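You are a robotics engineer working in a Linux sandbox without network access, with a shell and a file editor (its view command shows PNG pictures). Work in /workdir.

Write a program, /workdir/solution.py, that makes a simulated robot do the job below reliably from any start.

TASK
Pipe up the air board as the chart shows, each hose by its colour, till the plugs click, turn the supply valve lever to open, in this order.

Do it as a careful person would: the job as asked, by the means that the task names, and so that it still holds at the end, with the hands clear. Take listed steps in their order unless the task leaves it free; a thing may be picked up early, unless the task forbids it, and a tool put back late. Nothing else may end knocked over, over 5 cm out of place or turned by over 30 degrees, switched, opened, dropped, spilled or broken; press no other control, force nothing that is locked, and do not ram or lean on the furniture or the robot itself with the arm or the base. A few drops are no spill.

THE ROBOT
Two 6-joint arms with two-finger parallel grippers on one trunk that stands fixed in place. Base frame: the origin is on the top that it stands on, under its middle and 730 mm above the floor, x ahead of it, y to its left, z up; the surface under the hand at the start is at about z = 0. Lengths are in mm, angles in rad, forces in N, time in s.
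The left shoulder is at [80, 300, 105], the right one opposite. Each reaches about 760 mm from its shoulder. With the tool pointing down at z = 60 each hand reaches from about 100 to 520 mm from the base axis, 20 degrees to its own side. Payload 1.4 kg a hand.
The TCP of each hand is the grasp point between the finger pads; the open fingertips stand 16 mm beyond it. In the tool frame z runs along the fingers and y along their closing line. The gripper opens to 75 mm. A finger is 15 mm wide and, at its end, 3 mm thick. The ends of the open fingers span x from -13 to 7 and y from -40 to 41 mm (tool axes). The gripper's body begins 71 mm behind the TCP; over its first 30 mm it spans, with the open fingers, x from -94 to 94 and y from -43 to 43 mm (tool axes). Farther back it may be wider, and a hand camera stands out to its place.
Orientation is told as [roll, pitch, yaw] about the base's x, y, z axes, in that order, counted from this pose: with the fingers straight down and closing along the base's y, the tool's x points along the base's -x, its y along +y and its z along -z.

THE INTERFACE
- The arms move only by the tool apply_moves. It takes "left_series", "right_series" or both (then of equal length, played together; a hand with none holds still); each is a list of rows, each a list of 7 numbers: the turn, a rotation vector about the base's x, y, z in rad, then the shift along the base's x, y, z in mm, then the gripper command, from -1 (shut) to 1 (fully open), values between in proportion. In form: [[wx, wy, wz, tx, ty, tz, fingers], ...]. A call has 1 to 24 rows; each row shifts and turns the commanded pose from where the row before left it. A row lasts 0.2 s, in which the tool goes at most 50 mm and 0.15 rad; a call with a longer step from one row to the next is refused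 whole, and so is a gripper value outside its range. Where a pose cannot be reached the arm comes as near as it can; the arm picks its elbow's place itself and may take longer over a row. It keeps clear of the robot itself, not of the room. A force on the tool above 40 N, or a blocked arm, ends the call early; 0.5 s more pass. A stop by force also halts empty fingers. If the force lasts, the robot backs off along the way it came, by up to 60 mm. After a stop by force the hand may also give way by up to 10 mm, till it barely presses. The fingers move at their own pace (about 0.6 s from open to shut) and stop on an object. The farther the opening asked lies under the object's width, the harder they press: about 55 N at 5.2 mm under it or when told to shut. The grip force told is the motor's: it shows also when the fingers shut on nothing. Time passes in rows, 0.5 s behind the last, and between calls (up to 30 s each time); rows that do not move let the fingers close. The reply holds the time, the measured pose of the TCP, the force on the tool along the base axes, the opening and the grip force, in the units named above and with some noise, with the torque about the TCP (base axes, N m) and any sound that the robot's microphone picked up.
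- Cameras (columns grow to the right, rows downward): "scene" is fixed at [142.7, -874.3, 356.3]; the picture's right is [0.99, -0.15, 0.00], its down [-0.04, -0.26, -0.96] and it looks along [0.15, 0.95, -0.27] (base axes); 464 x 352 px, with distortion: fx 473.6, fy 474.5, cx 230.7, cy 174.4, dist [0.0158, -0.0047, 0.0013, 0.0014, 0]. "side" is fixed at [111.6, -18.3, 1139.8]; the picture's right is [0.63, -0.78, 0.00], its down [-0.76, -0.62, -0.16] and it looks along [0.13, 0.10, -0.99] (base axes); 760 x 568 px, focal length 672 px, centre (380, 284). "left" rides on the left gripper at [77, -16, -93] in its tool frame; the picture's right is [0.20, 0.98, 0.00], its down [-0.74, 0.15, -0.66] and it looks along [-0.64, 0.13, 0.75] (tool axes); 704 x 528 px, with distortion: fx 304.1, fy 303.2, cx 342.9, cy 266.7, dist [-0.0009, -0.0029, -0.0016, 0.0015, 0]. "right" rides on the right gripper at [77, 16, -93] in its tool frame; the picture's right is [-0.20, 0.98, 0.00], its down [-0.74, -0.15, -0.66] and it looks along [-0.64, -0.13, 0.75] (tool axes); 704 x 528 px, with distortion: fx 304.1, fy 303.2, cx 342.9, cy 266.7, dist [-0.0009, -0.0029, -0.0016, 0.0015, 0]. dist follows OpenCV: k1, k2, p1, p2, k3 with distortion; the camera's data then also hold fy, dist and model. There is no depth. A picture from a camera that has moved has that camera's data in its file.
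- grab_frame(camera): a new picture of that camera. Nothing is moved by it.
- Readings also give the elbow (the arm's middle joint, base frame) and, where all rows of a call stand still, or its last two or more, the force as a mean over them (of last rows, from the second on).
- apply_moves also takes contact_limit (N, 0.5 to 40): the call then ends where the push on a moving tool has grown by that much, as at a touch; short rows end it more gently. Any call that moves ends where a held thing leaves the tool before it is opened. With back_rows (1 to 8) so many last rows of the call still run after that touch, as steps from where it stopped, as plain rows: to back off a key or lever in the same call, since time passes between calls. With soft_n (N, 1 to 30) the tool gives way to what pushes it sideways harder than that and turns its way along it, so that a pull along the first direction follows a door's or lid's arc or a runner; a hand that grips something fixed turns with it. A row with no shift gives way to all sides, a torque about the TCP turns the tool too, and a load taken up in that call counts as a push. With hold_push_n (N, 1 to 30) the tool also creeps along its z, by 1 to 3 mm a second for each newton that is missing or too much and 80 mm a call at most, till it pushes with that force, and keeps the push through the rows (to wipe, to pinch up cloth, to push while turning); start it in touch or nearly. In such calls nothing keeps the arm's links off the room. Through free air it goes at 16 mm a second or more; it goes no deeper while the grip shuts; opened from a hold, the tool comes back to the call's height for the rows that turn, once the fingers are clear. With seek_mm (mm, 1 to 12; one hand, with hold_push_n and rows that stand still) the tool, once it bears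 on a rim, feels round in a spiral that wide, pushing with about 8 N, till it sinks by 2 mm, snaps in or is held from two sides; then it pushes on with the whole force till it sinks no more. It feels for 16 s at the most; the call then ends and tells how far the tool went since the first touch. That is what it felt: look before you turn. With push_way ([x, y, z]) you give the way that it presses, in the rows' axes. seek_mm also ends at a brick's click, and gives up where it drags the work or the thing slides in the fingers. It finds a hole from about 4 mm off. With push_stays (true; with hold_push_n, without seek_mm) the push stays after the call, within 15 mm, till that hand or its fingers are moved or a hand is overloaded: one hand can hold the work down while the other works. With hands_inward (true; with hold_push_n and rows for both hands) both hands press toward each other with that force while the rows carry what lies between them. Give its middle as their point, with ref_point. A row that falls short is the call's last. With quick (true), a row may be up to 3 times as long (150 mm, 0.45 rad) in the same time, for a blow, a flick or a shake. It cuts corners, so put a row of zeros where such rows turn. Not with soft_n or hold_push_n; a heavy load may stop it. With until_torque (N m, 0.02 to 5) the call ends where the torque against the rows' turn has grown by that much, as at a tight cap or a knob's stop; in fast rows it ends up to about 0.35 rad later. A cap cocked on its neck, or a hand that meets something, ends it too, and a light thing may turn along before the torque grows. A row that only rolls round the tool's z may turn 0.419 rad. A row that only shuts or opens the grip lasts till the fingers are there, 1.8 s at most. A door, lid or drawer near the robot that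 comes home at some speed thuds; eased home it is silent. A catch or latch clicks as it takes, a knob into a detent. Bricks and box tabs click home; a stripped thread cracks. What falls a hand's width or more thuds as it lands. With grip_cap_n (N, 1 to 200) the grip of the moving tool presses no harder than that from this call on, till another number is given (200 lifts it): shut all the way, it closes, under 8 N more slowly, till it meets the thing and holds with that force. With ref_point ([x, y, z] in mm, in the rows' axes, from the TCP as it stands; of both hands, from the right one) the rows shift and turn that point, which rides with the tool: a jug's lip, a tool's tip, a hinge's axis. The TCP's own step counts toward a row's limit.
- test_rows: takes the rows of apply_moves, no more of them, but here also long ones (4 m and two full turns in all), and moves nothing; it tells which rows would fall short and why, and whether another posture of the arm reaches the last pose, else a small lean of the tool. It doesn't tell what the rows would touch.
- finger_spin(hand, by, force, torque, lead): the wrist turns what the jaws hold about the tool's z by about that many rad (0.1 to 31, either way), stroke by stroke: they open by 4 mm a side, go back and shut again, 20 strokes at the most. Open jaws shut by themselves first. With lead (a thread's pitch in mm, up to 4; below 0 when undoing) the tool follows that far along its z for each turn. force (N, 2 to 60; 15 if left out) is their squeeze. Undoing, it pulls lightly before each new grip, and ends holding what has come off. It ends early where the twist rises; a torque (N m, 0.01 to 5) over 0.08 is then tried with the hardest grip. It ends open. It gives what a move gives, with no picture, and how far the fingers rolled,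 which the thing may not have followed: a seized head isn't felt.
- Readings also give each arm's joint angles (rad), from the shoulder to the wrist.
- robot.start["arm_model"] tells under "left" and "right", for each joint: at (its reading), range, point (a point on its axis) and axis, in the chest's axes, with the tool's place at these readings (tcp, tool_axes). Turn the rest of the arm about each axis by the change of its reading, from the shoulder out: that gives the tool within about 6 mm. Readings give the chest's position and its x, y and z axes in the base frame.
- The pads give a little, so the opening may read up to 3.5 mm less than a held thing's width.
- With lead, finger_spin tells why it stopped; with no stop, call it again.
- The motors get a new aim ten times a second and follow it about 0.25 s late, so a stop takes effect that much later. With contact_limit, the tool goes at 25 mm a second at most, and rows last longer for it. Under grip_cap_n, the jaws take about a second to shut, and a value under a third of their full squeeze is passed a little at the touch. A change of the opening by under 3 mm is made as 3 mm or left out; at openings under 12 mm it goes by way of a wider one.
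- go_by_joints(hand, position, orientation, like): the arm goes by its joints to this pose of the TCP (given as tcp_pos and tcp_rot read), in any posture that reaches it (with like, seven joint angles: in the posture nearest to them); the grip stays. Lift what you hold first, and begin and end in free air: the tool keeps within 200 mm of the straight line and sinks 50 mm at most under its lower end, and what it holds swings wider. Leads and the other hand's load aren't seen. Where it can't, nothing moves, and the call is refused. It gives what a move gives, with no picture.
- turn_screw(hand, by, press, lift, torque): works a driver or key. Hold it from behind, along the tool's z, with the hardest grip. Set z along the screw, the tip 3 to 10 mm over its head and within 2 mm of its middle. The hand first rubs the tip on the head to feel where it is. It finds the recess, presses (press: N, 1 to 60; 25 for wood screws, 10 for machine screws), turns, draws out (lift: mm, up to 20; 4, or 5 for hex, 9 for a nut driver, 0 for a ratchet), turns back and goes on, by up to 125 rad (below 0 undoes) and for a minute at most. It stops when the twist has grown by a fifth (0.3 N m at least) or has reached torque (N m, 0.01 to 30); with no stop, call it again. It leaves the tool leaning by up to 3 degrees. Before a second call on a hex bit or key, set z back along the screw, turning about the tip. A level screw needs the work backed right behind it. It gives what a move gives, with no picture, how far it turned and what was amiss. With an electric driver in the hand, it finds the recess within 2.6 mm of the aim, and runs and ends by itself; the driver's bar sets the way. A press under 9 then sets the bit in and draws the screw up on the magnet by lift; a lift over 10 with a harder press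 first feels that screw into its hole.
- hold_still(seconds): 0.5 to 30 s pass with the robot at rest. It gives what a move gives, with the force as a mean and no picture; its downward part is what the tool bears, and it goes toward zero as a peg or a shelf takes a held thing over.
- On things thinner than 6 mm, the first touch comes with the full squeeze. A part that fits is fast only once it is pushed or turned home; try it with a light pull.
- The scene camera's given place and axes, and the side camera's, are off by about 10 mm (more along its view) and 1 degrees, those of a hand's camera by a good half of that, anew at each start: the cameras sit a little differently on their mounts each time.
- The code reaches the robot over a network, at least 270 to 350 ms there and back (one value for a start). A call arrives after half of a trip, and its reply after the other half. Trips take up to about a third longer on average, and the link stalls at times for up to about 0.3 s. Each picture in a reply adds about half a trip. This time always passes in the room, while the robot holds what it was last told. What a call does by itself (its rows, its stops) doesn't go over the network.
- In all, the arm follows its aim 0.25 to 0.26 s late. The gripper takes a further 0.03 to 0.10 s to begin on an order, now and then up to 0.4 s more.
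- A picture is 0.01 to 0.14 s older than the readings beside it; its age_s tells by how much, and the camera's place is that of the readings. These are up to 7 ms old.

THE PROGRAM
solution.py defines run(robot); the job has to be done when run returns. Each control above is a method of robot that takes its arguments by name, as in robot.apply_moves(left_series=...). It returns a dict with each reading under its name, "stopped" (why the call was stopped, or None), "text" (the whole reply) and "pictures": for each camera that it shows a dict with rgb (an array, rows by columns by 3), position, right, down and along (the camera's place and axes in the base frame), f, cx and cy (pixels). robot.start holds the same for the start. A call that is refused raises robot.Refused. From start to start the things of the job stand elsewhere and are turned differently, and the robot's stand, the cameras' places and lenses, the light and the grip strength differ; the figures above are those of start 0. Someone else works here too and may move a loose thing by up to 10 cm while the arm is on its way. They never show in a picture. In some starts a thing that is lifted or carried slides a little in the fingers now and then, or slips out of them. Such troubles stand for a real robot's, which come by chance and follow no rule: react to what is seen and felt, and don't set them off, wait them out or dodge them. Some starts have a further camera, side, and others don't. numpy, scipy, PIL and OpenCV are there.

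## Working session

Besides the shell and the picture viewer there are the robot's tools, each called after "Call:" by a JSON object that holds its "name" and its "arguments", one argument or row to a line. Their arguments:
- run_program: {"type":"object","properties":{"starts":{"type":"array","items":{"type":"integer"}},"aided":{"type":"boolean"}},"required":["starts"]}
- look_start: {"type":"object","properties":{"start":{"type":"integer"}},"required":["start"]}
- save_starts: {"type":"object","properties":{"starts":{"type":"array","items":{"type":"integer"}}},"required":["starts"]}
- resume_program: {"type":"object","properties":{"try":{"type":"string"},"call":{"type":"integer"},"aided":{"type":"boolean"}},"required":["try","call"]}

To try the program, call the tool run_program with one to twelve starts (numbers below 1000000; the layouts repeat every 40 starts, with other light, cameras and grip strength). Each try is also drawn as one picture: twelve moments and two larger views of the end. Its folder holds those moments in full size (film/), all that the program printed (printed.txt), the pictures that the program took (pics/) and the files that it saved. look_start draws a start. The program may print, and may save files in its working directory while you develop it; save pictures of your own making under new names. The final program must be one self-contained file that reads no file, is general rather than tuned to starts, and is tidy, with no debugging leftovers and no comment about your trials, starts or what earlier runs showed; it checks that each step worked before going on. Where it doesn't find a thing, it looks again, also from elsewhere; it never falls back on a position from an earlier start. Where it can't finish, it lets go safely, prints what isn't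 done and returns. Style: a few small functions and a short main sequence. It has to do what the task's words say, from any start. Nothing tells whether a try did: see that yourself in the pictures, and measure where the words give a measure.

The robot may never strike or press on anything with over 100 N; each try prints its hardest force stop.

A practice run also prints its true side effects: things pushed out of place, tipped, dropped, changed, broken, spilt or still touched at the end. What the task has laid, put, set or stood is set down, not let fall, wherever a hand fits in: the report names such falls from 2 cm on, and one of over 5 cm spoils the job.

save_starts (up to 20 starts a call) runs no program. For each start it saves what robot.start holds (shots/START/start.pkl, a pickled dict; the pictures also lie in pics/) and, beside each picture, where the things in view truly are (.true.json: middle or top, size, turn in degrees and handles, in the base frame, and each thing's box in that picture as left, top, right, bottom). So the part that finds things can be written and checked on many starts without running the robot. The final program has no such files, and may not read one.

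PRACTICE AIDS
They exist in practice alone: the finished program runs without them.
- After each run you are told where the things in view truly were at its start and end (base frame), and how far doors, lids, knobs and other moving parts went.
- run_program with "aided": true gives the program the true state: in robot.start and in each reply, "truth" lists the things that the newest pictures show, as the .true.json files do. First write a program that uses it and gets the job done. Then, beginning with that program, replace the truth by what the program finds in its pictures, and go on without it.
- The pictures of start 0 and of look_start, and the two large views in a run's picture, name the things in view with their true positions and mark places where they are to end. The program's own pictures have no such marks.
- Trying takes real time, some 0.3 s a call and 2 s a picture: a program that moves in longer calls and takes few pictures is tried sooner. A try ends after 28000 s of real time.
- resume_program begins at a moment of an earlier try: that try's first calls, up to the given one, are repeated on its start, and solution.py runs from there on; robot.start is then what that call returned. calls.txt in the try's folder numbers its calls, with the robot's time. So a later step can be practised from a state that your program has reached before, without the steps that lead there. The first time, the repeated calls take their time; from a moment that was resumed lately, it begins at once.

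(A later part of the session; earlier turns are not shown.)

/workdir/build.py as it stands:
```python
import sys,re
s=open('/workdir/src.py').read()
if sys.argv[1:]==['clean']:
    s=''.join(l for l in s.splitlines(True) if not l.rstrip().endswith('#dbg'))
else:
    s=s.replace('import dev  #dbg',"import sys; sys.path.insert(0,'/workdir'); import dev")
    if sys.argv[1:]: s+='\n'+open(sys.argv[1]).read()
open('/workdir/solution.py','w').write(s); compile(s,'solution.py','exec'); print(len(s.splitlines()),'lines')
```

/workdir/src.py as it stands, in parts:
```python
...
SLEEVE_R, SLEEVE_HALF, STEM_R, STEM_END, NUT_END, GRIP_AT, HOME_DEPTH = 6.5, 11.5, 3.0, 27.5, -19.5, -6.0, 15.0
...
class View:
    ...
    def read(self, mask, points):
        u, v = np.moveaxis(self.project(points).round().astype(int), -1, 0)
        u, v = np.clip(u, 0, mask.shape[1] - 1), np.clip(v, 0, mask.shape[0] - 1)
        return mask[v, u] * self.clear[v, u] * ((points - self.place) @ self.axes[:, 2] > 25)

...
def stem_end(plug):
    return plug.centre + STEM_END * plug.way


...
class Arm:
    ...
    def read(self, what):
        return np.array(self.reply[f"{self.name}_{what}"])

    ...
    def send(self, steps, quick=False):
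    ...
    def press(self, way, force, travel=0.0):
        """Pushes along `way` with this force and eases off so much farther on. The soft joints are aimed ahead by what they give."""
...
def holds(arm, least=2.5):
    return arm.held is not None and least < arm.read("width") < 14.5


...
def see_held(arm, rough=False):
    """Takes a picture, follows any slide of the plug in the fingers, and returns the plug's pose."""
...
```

```bash
cd /workdir && sed -n 760,1040p src.py
```

```text
            for place in (arm.tip + 8 * unit(shift), tip + shift + 8 * unit(shift)):
                arm.move(place, axes, pace=6)
            dev.note('sweep', short, arm.tip[2] - tip[2])  #dbg
        if arm.tip[2] - tip[2] < 4.5 and grasp(arm, plug):
            arm.move(arm.tip + 30 * Z, pace=10)
    return holds(arm)


def see_held(arm, rough=False):
    """Takes a picture, follows any slide of the plug in the fingers, and returns the plug's pose."""
    view, axes = arm.look(rough), arm.axes @ frame(arm.held.way, Y)
    guess = arm.in_hand()
    plug = fit_plug([view], guess, axes, (1, 0.5, 0.1, 0.1, 0.1 if rough else 0.015, 0.02))
    if plug.score < 0.8:
        slid = (fit_plug([view], guess._replace(centre=guess.centre + s * guess.way), axes, (4, 0.7, 0.2, 0.1, 0.15, 0.05)) for s in (0, -4, 4, -9, 9))
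        plug = max([plug, *(fit._replace(score=fit.score - 0.12) for fit in slid)], key=lambda fit: fit.score)
    arm.hold(plug)
    dev.plugs(view, [plug], 'held')  #dbg
    dev.say('      in hand', arm.held.centre, 100 * arm.held.way, 'stem', stem_end(plug))  #dbg
    return plug


def hoists(arm, hold):
    """Whether the hose is to be carried hanging: it must be loose, and held with its plug pointing away from the wrist."""
    return hold.way[0] < 0 and not any(port in arm.plugged for port in CHART[hold.colour])


def rise(arm, plug, hold):
    """The hand's poses on the way up from this pose of the plug: clear of the other hoses, or till the whole hose hangs."""
    x, y, z = plug.centre
    poses = [hand_pose(plug._replace(centre=np.array([min(x, -55), y, max(90, z + 20)]), way=unit(plug.way * [1, 1, 0])), hold)]
    for height, pitch, least in HOIST if hoists(arm, hold) else ():
        tip = np.array([max(min(x, -55), least), y, height])
        leans = [(tip, tool_axes(pitch=pitch, yaw=share * arm.bearing(tip))) for share in (0, 0.5, 1)]
        poses.append(next((pose for pose in leans if arm.suits(*pose)), leans[0]))
    return poses


def route(step):
    """The hand's poses from over the plug to over its spot and, if it is bound for a port, on to that."""
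    plug, arm, hold, spot, port = step
    poses = rise(arm, plug, hold) + rise(arm, spot, hold)[::-1]
    return poses + [hand_pose(before_port(plug, PORTS[port], 35), hold, 35)] if port else poses


def carry(arm, step):
    plug = arm.in_hand()
    poses = route(step._replace(plug=plug._replace(centre=plug.centre - 30 * Z), hold=arm.held))
    return all(arm.move(*pose, pace=18) and holds(arm) for pose in poses)


def set_down(arm, place):
    """Lays the held plug on the table as in this pose, well in front of the ports."""
    spot = place._replace(centre=np.r_[min(place.centre[0], -60), place.centre[1], SLEEVE_R], way=level(heading(place.way)))
    arm.move(*hand_pose(spot, arm.held, 14), pace=15)
    arm.look(rough=True)
    arm.move(*hand_pose(spot, arm.held), pace=5)


def line_up(arm, mouth):
    """Brings the stem's end just before the mouth, in line with it."""
    for step in range(10):
        if not holds(arm, 9):
            break
        plug = see_held(arm, rough=step == 0 or not arm.placed)
        gap, off = mouth[0] - stem_end(plug)[0], np.linalg.norm((mouth - stem_end(plug))[1:])
        if gap < -5 and off < 7:
            return True
        if not arm.placed or plug.score < 0.4:
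            arm.move(*hand_pose(before_port(plug, mouth, 35), arm.held, 25), pace=15)
        elif gap < 5 + step / 2 and off < 0.9 + step / 5 and np.linalg.norm(plug.way - X) < 0.04 + step / 300:
            return True
        else:
            arm.move(*hand_pose(before_port(plug, mouth, np.clip(min(gap / 2.5, 3 * off), 2.5, 12)), arm.held), pace=15)
    return False


def depth_in(arm, port):
    """How deep the held plug's stem is in the port's bore; well below 0 if it isn't at it."""
    end = stem_end(see_held(arm)) - PORTS[port] if holds(arm) else -STEM_END * X
    return end[0] if np.linalg.norm(end[1:]) < 7 else -STEM_END


def feed(arm, port):
    """Feeds the stem into the port's bore with a light push."""
    for nudge in (0 * Z, 0 * Z, 1.8 * Z, -1.8 * Z, 1.5 * Y, -1.5 * Y):
        if not line_up(arm, PORTS[port] + nudge):
            return False
        arm.clicked = False
        arm.move(arm.tip + 8 * X, pace=3)
        arm.press(X, 10)
        arm.plugged[port] = False
        depth = depth_in(arm, port)
        if depth > 5:
            return True
        if -10 < depth < 1:  # it stands on the rim, so it is farther along the line of sight than it seemed
            plug = arm.in_hand()
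            sight = stem_end(plug) - arm.tip - arm.axes @ arm.camera_place
            arm.hold(plug._replace(centre=plug.centre + sight * (1 - depth) / sight[0]))
        back = arm.tip - 20 * X
        arm.move(back, pace=5)
        if arm.tip[0] > back[0] + 15:  # the bore holds it fast
            arm.move(arm.tip + 16 * X, pace=5)
            return True
        del arm.plugged[port]
    return False


def regrip(arm, port):
    """Takes a fresh, straight hold on the plug that sticks in this port."""
    arm.set_opening(NARROW - 6)
    arm.held = None
    for _ in range(4):
        plug = plug_in_port(arm.look(), port)
        if plug is None:
            return False
        plug = plug._replace(way=X)
        tip, axes = hand_pose(plug, hold_for(plug, -0.3))
        if np.linalg.norm(tip - arm.tip) < 1.5 and np.linalg.norm(turn_of(axes @ arm.axes.T)) < 0.05:
            break
        arm.move(tip, axes, pace=8)
    dev.note('regrip', port, stem_end(plug))  #dbg
    return grasp(arm, plug)


def press_home(arm, port):
    """Presses the plug in, ever more firmly, till it clicks."""
    for force in (25, 30, 34, 37):
        if not arm.clicked:
            arm.press(X, force)
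        depth = depth_in(arm, port)
        dev.say('  pressed', force, depth, arm.clicked)  #dbg
        if arm.clicked and depth > HOME_DEPTH - 3:
            arm.plugged[port] = True
            return True
        arm.clicked = False
        if depth < 4 or (force > 25 and not regrip(arm, port)):
            break
    return False


def pull_out(arm, port):
    """Pulls the plug out of this port, with a pull that grows till it comes."""
    if regrip(arm, port):
        for force in (12, 17, 22, 27):
            arm.press(-X, force, 22)
            if holds(arm) and stem_end(see_held(arm, rough=True))[0] < -3:
                del arm.plugged[port]
                return True
    return False


# ---- Choosing what to do ----

def survey(arms, wanted, rows):
    """Looks over the table. Returns the likeliest loose plugs, no more of each colour than wanted, and the views."""
    views, sighted, plugs = [], [], []
    for arm in sorted(arms, key=lambda arm: arm.side * (arm.tip[1] + arm.offsets[7])):
        for lookout in sorted(sum(LOOKOUTS[:rows], ()), key=lambda lookout: lookout[1]):
            arm.go_to_lookout(*lookout)
            views.append(arm.look(rough=True))
            found = [plug for colour in wanted for plug in find_plugs(views[-1], colour)]
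            dev.plugs(views[-1], found, 'seen')  #dbg
            sighted += [(plug, views[-1]) for plug in found]
        if rows > 1:
            arm.go_to_lookout()
    for plug, view in sorted(sighted, key=lambda pair: -pair[0].score):
        same = [other.centre - plug.centre for other in plugs if other.colour == plug.colour]
        ray = unit(plug.centre - view.place)
        if len(same) < wanted[plug.colour] and all(np.linalg.norm(apart - ray * np.clip(apart @ ray, -30, 30)) > 11 for apart in same):
            plugs.append(plug)
    return plugs, views


def clutter(views, plugs, lengths, widths):
    """The share of these places around each plug's pose in which all views of them show a hose or plug."""
    places = np.array(list(product(lengths, widths, (0,))))
    points = np.array([plug.centre + places @ frame(plug.way).T for plug in plugs])
    seen = np.sum([view.sees(points) for view in views], axis=0)
    taken = np.sum([view.read(view.masks["any"], points) for view in views], axis=0)
    return np.where(seen > 0, taken == seen, 0.2).mean(1)


def find_covers(views):
    """The pairs of colours (upper, lower) where one hose lies across another: both run on to either side, and one shows."""
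    table = np.moveaxis(np.mgrid[-360:0:1.5, -600:400:1.5, 6:7][..., 0], 0, -1)
    kernels, counts = np.zeros((18, 25, 25), np.uint8), Counter()
    for (index, kernel), reach in product(enumerate(kernels), (-12, -9.5, -7, 7, 9.5, 12)):
        kernel[tuple((12 + reach * level(index * np.pi / 18)[:2]).round().astype(int))] = 1
    for view in views:
        shows = {colour: view.read(view.masks[colour], table) for colour in CHART}
        runs = {colour: np.any([cv2.erode(mask, kernel, borderValue=0) for kernel in kernels], axis=0) for colour, mask in shows.items()}
        counts.update({(a, b): int((shows[a] & runs[a] & runs[b]).sum()) for a, b in permutations(CHART, 2)})
    return {(a, b) for (a, b), count in counts.items() if count > 3 + counts[b, a] / 3}


def under_arch(point, colours, margin=28.0):
    """Whether the point lies under, or close by, an arch that one of these hoses makes once both its ends are in."""
    for colour in colours:
        a, b = (PORTS[port][1] for port in CHART[colour])
        depth, half = (HOSE_LENGTH - 0.57 * (a - b)) / 2, (a - b) / 2
        if (max(-32 - point[0], 0) / (depth + margin)) ** 2.5 + abs((point[1] - b - half) / (half + margin)) ** 2.5 < 1:
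            return True
    return False


def by_arch(point, colours):
    """Whether fingers that came down at this point might catch one of these arches between them."""
    return any(under_arch(point, [colour], 24) and not under_arch(point, [colour], -24) for colour in colours)


def other_end(spot, side):
    """Where the free plug comes to lie when a hanging hose that curls to this side is let down with the held one at the spot."""
    back = max(-112 - spot.centre[0], 0)
    return spot._replace(centre=spot.centre + [0.35 * back - 28, (113 - 0.25 * back) * side, 0], way=level((0.3 - 0.004 * back) * side))


def free_end(spot, port, side):
    """Where that free plug comes to lie once the held one has gone on from the spot into the port."""
    ahead, aside = spot.centre[0] + 80, side * (spot.centre[1] - PORTS[port][1])
    return spot._replace(centre=np.array([-80 + 0.6 * ahead - 0.65 * aside, PORTS[port][1] + side * (141 + 0.42 * aside), SLEEVE_R]),
                         way=level(side * (0.57 + 0.008 * aside)))


def touchdown(spot, side):
    """Where that free plug first gets down to the height of the arches."""
    return np.array([max(spot.centre[0], -112) - 35, spot.centre[1] + 65 * side, 0])


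@lru_cache(None)
def port_spots(colour, side, arches):
    """The spots to let a hose down at on the way to its first port, such that its free end comes to lie clear of these arches."""
    port = CHART[colour][side > 0]
    spots = [Plug(colour, np.array([x, PORTS[port][1] + side * y, SLEEVE_R]), X, 1.0) for x in (-80, -100, -60, -120) for y in (0, 20, -20, 40, 65)]
    return [spot for spot in spots if not under_arch(touchdown(spot, side), arches, 15)
            and not any(under_arch(end.centre, arches, 35) for end in (other_end(spot, side), free_end(spot, port, side)))]


def can_grip(arm, plug, hold):
    """Whether the arm reaches the plug in this hold, with the open fingers clear of the board and of the plugs seated in it."""
    tip, axes = hand_pose(plug, hold)
    rings = np.array(finger_rings(NARROW / 2))
    x, y, z = (tip + np.linspace(rings[:, :-1], rings[:, 1:], 6).reshape(-1, 3) @ axes.T).T
    front = np.where(np.any([np.abs(y - PORTS[port][1]) < 8.5 for port in arm.plugged], axis=0), -42, -1)
    return not np.any((x > front) & (z < 53)) and arm.suits(tip, axes)


def feasible(step):
    plug, arm, hold, spot, port = step
    last = before_port(plug, PORTS[port], -20) if port else spot
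    return (arm.suits(*hand_pose(last, hold))
            and arm.reaches([hand_pose(plug, hold, 50), hand_pose(plug, hold), *route(step), hand_pose(last, hold)]))


class Table:
    """What a survey shows, and the steps that could follow from it."""

    def __init__(self, arms, plugs, views, history):
        self.arms, self.plugged, self.plugs, self.views = arms, arms[0].plugged, plugs, views
        self.misses = [hand_pose(step.plug, step.hold)[0] for step, done in history if not done]
        self.rests = {colour: [step.spot.centre for step, done in history if done and not step.port and step.plug.colour == colour]
                      for colour in CHART}
        self.ends = {colour: [plug for plug in plugs if plug.colour == colour] for colour in CHART}
        self.open = {colour: [port for port in ports if port not in self.plugged] for colour, ports in CHART.items()}
        self.closed = [colour for colour in CHART if not self.open[colour]]

    def free_ends(self, colour, arches):
        return sum(not under_arch(plug.centre, arches) for plug in self.ends[colour])

    def order(self):
        """The hoses in the order that has the fewest lying under other hoses, or hampered by arches, when their turn comes."""
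        colours, covers = [colour for colour in CHART if self.ends[colour]], find_covers(self.views)
        dev.say('  covers', covers)  #dbg

        @lru_cache(None)
        def hampered(colour, arches):
            ready = any(port_spots(colour, self.curl(plug), arches) for plug in self.ends[colour] if not under_arch(plug.centre, arches))
            return (6, 1, 0)[self.free_ends(colour, arches)] + 4 * (not ready)

        def cost(order):
            return sum(hampered(colour, frozenset((*self.closed, *order[:i]))) + 30 * i * (len(self.open[colour]) == 1)
```

```bash
cd /workdir && sed -n 1040,1320p src.py
```

```text
            return sum(hampered(colour, frozenset((*self.closed, *order[:i]))) + 30 * i * (len(self.open[colour]) == 1)
                       + 12 * sum((other, colour) in covers for other in order[i + 1:]) for i, colour in enumerate(order))

        return min(permutations(colours), key=cost)

    def curl(self, plug):
        """To which side of the plug the rest of its hose lies: 1 for left, -1 for right, 0 if that isn't seen."""
        return int(np.sign(sum(np.cross(plug.way, other.centre - plug.centre)[2] for other in self.ends[plug.colour])))

    def crowd(self, plugs):
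        return clutter(self.views, plugs, range(-25, 26, 5), range(-21, 22, 3))

    def hemmed_in(self, end):
        """How many other hoses' plugs this plug, or the hose behind it, would lie close beside."""
        offsets = [(other.centre - end.centre) @ frame(end.way) for other in self.plugs if other.colour != end.colour]
        return sum(-170 < ahead < 50 and abs(aside) < 26 for ahead, aside, _ in offsets)

    def follow(self, plug, at):
        """A stand-in for the plug, with its axis on the hose this far behind it."""
        point, yaw, bends = plug.centre + max(at, NUT_END) * plug.way, heading(plug.way), np.linspace(-0.3, 0.3, 13)
        for _ in range(round((NUT_END - at) / 10)):
            rays = point - level(yaw + bends)[:, None] * np.arange(4, 25, 2)[:, None]
            yaw += bends[np.argmax(sum(view.read(view.masks[plug.colour], rays).sum(1) for view in self.views) - 8 * np.abs(bends))]
            point = point - 10 * level(yaw)
        return plug._replace(centre=point - at * level(yaw), way=level(yaw)) if at < NUT_END else plug

    def to_port(self, plug, side, arches):
        """The steps that would take the plug straight into a port, the best first."""
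        ports = self.open[plug.colour]
        if len(ports) == 1:
            port, spots = ports[0], [before_port(plug, PORTS[ports[0]], 35)]
        elif side:
            port, spots = ports[side > 0], port_spots(plug.colour, side, frozenset(arches))
            crowds = self.crowd([free_end(spot, port, side) for spot in spots]).round(2) if spots else []
            spots = [spots[index] for index in np.argsort(crowds, kind="stable")[:4]]
        else:
            return []
        arms = sorted(self.arms, key=lambda arm: -arm.side * (plug.centre[1] + PORTS[port][1] + 2 * arm.offsets[7]))
        grips = [(arm, hold_for(plug, pitch)) for pitch in (-0.3, -0.37, -0.22) for arm in arms]
        return [Step(plug, arm, hold, spot, port) for arm, hold in grips if spots and can_grip(arm, plug, hold)
                and arm.suits(*hand_pose(before_port(plug, PORTS[port], -20), hold)) for spot in spots]

    def room_behind(self, spot, side):
        """How far the bend of a hose laid down at this spot stays from the robot's posts."""
        posts = np.array([np.zeros(3), *(arm.chain.points[0] for arm in self.arms)]) - self.arms[0].offsets[6:]
        return np.linalg.norm((posts - spot.centre)[:, :2] - [-130, 56 * side], axis=1).min()

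    def resting_places(self, plug, at, arches):
        """Poses to lay the plug down in, the best first, each with the plugs that would then lie clear of these arches."""
        side, ports = self.curl(plug), self.open[plug.colour]
        spots = [plug._replace(centre=np.array([x, y, SLEEVE_R]), way=X) for x in range(-190, -59, 26) for y in range(-530, 341, 20)]
        spots = [spot for spot in spots if not under_arch(spot.centre, self.closed, 24)]
        if len(ports) == 1:
            anchor = next(PORTS[port] for port in CHART[plug.colour] if port not in ports)
            places = [[(spot, 0)] for spot in spots if 80 < (spot.centre - anchor)[1] * np.sign((PORTS[ports[0]] - anchor)[1]) < 190
                      and spot.centre[0] > -170 and np.linalg.norm(spot.centre + (at + 32) * X - anchor) < 0.85 * (HOSE_LENGTH + at)]
        else:
            places = [[(spot, side), (other_end(spot, side), -side)] for spot in spots if -530 < other_end(spot, side).centre[1] < 340
                      and self.room_behind(spot, side) > 75 and not under_arch(touchdown(spot, side), self.closed, 24)]
        lying, others = [[end for end, _ in place] for place in places], [colour for colour in CHART if colour != plug.colour]

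        def cost(ends):
            return (sum(8 * under_arch(end.centre, arches, 35) + under_arch(end.centre, others) + 5 * self.hemmed_in(end) for end in ends)
                    + np.linalg.norm(ends[0].centre - PORTS[ports[0]]) / 200 + max(130 - self.room_behind(ends[0], side), 0) / 12
                    + 6 * sum(np.linalg.norm(ends[0].centre - rest) < 35 for rest in self.rests[plug.colour]))

        costs = sum((30 * self.crowd(ends) + 15 * clutter(self.views, ends, range(-160, -29, 10), range(-40, 41, 4)) for ends in zip(*lying)),
                    np.array([cost(ends) for ends in lying]))
        return [(lying[i][0], [end for end in places[i] if not under_arch(end[0].centre, arches, 35)]) for i in np.argsort(costs)]

    def to_rest(self, plug, at, arches):
        """The steps that would lay the plug down where the hose can be taken to a port once these arches stand."""
        grips = [(arm, hold_for(plug, pitch, at, back)) for back in (False, True) for pitch in (-0.3, -0.1, 0.1, 0.3, -0.5) for arm in self.arms]
        grips = list(islice(((arm, hold) for arm, hold in grips if can_grip(arm, plug, hold)
                             and arm.reaches([hand_pose(plug, hold, 50), hand_pose(plug, hold), *rise(arm, plug, hold)])), 5))
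        places = self.resting_places(plug, at, arches)[:150] if grips else []
        for yaw, (spot, ends) in product((0.0, 0.8, -0.8, 1.4, -1.4), places):
            spot = spot._replace(way=level(yaw))
            able = [(arm, hold) for arm, hold in grips if (yaw == 0 or not hoists(arm, hold)) and can_grip(arm, spot, hold)]
            if able and any(self.to_port(end, side or 1, arches) for end, side in ends):
                yield from (Step(plug, arm, hold, spot, None) for arm, hold in able)

    def grips(self, colour):
        """Where the hose might be gripped, as (how unwelcome that is, plug, how far along it)."""
        def cost(plug, at):
            point = plug.centre + at * plug.way
            beside = clutter(self.views, [plug._replace(centre=point)], range(-8, 15, 2), (-17, -14, -11, 11, 14, 17))[0]
            tries = sum(np.linalg.norm((point - miss)[:2]) < 8 for miss in self.misses)
            overhung = 8 * (len(self.open[colour]) == 2 and under_arch(point, self.closed)) + 1.5 * by_arch(point + 24 * plug.way, self.closed)
            return 6 * beside + 1.6 * tries + 2 * (plug.score < 0.8) + overhung + GRIPS[at]

        grips = [(self.follow(plug, at), at) for plug, at in product(self.ends[colour], GRIPS)]
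        return [(cost(plug, at), plug, at) for plug, at in grips if not by_arch(plug.centre + at * plug.way, self.closed)]

    def step_for(self, colour, arches, direct):
        """The best step that can be done for this hose; if not `direct`, it is only laid aside."""
        grips = self.grips(colour)
        options = [(cost, self.to_port(plug, self.curl(plug), arches)) for cost, plug, at in grips if direct and at == GRIP_AT]
        options += [(cost + 2 + 1.5 * len(self.rests[colour]), self.to_rest(plug, at, arches)) for cost, plug, at in grips]
        return next((step for _, steps in sorted(options, key=lambda option: option[0]) for step in islice(steps, 12) if feasible(step)), None)

    def next_step(self):
        """The next step for the hose whose turn it is. Any hose that its arch would shut in is first laid aside."""
        order = self.order()
        dev.say('  order', order)  #dbg
        for colour in order:
            arches = [*self.closed, colour]
            shut_in = [other for other in order if len(self.rests[other]) < 3 and other != colour and len(self.open[colour]) == 2
                       and self.free_ends(other, self.closed) and not self.free_ends(other, arches)]
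            steps = (self.step_for(other, self.closed if other == colour else arches, other == colour) for other in (*shut_in, colour))
            step = next(filter(None, steps), None)
            if step or len(self.open[colour]) == 1:
                return step
        return None


# ---- The job ----

def take_step(step):
    """Picks the plug up and lays it on the spot or plugs it in. Returns whether that worked."""
    plug, arm, hold, spot, port = step
    try:
        done = pick(arm, plug, hold) and carry(arm, step)
        if done and port is None:
            set_down(arm, spot)
        return done and (port is None or (feed(arm, port) and press_home(arm, port)))
    finally:
        if holds(arm) and port not in arm.plugged and arm.tip[2] > 12:
            set_down(arm, arm.in_hand())
        let_go(arm)


def see_port(arms, port):
    """Looks at the port from close by with the nearer arm. Returns that arm and the plug that sticks in the port, or None."""
    arm, other = sorted(arms, key=lambda arm: -arm.side * (PORTS[port][1] + arm.offsets[7]))
    if other.side * (other.tip[1] + other.offsets[7]) < 300:
        other.go_to_lookout()
    for aside in (0, 25, -25):
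        tip, axes = hand_pose(seated(port), hold_for(seated(port), -0.3), 50)
        arm.travel(tip + aside * Y - 15 * X, axes)
        plug = plug_in_port(arm.look(rough=True), port)
        dev.note('check', port, plug and stem_end(plug), plug and plug.score)  #dbg
        if plug:
            break
    return arm, plug


def check_port(arms, port):
    """Presses the port's plug home if need be. Returns whether it is home."""
    arm, plug = see_port(arms, port)
    if plug is None:
        del arm.plugged[port]
        return False
    arm.plugged[port] &= bool(stem_end(plug)[0] > HOME_DEPTH - 1.8)
    if not arm.plugged[port]:
        arm.clicked = False
        if regrip(arm, port) and not press_home(arm, port):
            arm.plugged[port] = bool(depth_in(arm, port) > HOME_DEPTH - 1)
        let_go(arm)
    return arm.plugged[port]


def take_back(arms, port, views):
    """For a hose whose free end can't be got at: pulls its other end out of this port again and lays it down anew."""
    arm, plug = see_port(arms, port)
    if plug is None:
        del arm.plugged[port]
    elif pull_out(arm, port):
        table = Table(arms, [seated(end) for end in CHART[plug.colour]], views, [])
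        steps = (Step(arm.in_hand(), arm, arm.held, spot, None) for spot, _ in table.resting_places(seated(port), GRIP_AT, table.closed))
        step = next(filter(feasible, steps), None)
        set_down(arm, step.spot if step and carry(arm, step) else arm.in_hand())
    dev.note('STEP back', port, port not in arm.plugged)  #dbg
    let_go(arm)


def pipe_up(arms, plugged):
    history, rows, stuck = [], 1, 0
    for _ in range(50):
        wanted = Counter(colour for colour, ports in CHART.items() for port in ports if port not in plugged)
        if not wanted:
            if all([check_port(arms, port) for port in PORTS]):
                return
            continue
        plugs, views = survey(arms, wanted, rows)
        dev.jobs([(plug, plug.colour[0]) for plug in plugs])  #dbg
        if sum(plug.score > 0.7 for plug in plugs) < sum(wanted.values()) and rows < 2:
            rows += 1
            continue
        step = Table(arms, plugs, views, history).next_step()
        if step is None:
            dev.step(step, False)  #dbg
            stuck += rows == 3
            if stuck > 3:
                break
            for port in [port for port in plugged if rows == 3 and wanted[colour_of(port)]][:1]:
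                take_back(arms, port, views)
            rows = 1 if rows == 3 else 3
            continue
        history.append((step, take_step(step)))
        dev.step(*history[-1])  #dbg
        if plugged.get(step.port) is False:
            check_port(arms, step.port)
        rows = 1
        if _ > 32:  #dbg
            break  #dbg
    raise GiveUp("not all hoses could be plugged in")


def behind_lever(arm, angle, gap, height):
    """The hand's pose with the shut fingers this far behind the handle. They lean over it as much as the reach needs."""
    axes = tool_axes(pitch=-0.55 + 0.12 * angle - 0.1 * (height > 100), yaw=arm.bearing(LEVER_PIVOT))
    return LEVER_PIVOT + np.array([11 + gap, -63, height]) @ turn(angle * Z) + 14 * axes[:, 2] * [1, 1, 0], axes


def see_lever(arm):
    for aside in (0, 25, -50):
        arm.move(arm.tip + aside * Y)
        angle = lever_angle(arm.look(rough=True))
        if angle is not None:
            return angle
    raise GiveUp("the supply valve's lever wasn't found")


def draw_lever(arm, angle):
    """Draws the handle round in strokes that grow firmer till it moves; ends at its stop, or if the fingers slide off."""
    force = 10.0
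    for height in (110, 78):
        arm.move(*behind_lever(arm, angle, 4, height), pace=12)
        arm.look()
    for _ in range(25):
        arm.move(*behind_lever(arm, angle, 0, 76), pace=6)
        arm.press(-X @ turn((angle + 0.1) * Z) - 0.3 * (angle < 0.6) * Z, force)
        before, angle = angle, lever_angle(arm.look())
        dev.say('  lever', force, angle and np.degrees(angle))  #dbg
        if angle is None or angle > 1.55 or (angle > 1.5 and angle - before < 0.02) or force > 42:
            break
        behind, across, height = (arm.tip - LEVER_PIVOT) @ turn(-angle * Z)
        if behind < 5 or not (-78 < across < -40 and 68 < height < 86):
            break
        force += 3 * (angle - before < 0.1)
    arm.move(arm.tip + 4 * X @ turn((angle or before) * Z), pace=10)
    arm.move(np.r_[arm.tip[:2], 115], pace=15)


def open_lever(arms):
    for arm in arms:
        arm.go_to_lookout()
    arms = sorted(arms, key=lambda arm: -arm.side * (arm.offsets[7] - 60))
    arm = next((arm for arm in arms if arm.reaches([behind_lever(arm, *at) for at in ((0, 4, 110), (0, 4, 76), (1.6, 0, 76))])), None)
    if not arm:
        raise GiveUp("the supply valve's lever is out of reach")
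    arm.opening = 0.0
    for _ in range(7):
        arm.travel(*behind_lever(arm, 0, -66, 125))
        angle = see_lever(arm)
        dev.note('LEVER', arm.name, np.degrees(angle))  #dbg
        if angle > 1.52:
            return arm.go_to_lookout()
        draw_lever(arm, angle)
    raise GiveUp("the supply valve's lever didn't go all the way")


def run(robot):
    plugged = {}  # the ports with a plug in them, each with whether it has clicked
    arms = [Arm(robot, name, plugged) for name in ("left", "right")]
    try:
        find_board(arms[1], find_board(arms[0]))
        pipe_up(arms, plugged)
        open_lever(arms)
        print("All hoses are plugged in and the supply valve is open.")
    except (GiveUp, robot.Refused) as reason:
        print(f"Not done: {reason}. Ports left open: {[port for port in PORTS if not plugged.get(port)]}; the supply valve isn't open.")
```

```bash
cd /workdir && cp src.py src_v5.py && cat > /tmp/p1.py <<'EOF'
s=open('/workdir/src.py').read()
def rep(a,b):
    global s
    assert s.count(a)==1,(s.count(a),a)
    s=s.replace(a,b)
rep("        if arm.clicked and depth > HOME_DEPTH - 3:","        if arm.clicked and depth > HOME_DEPTH - 6:")
rep("""        for force in (12, 17, 22, 27):
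            arm.press(-X, force, 22)
            if holds(arm) and stem_end(see_held(arm, rough=True))[0] < -3:
                del arm.plugged[port]
                return True
""","""        for force in (16, 23, 30):
            arm.press(-X, force, 22)
            if not holds(arm):
                break
            if stem_end(see_held(arm, rough=True))[0] < -3:
                del arm.plugged[port]
                return True
            arm.send([np.r_[np.zeros(3), 22 * X]])
""")
rep("if angle is None or angle > 1.55 or (angle > 1.5 and angle - before < 0.02) or force > 42:","if angle is None or (angle > 1.5 and angle - before < 0.02) or force > 42:")
open('/workdir/src.py','w').write(s)
EOF
python /tmp/p1.py && python build.py && cat ov.sh
```

```text
1315 lines
#!/bin/bash
# usage: ov.sh RUN [starts...]: steps overview; with -f only the failed ones
r=$(printf %03d $1); shift
for s in ${@:-$(ls -d runs/${r}_start* | sed 's/.*start//' | sort -n)}; do echo "== $s: $(grep NOTE runs/${r}_start$s/trace.txt | grep -v "NOTE board" | grep -v "NOTE check" | sed 's/NOTE //; s/ real [0-9]*//; s/STEP //; s/  */ /g; s/\[ /[/g; s/ p-0.30//; s/ at-6//' | sed -E '/ (rest|no) |FAIL|regrip|LEVER/!s/^(\w \w+) .*/\1/; s/ t=[0-9]+//' | paste -sd';')"; done
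```

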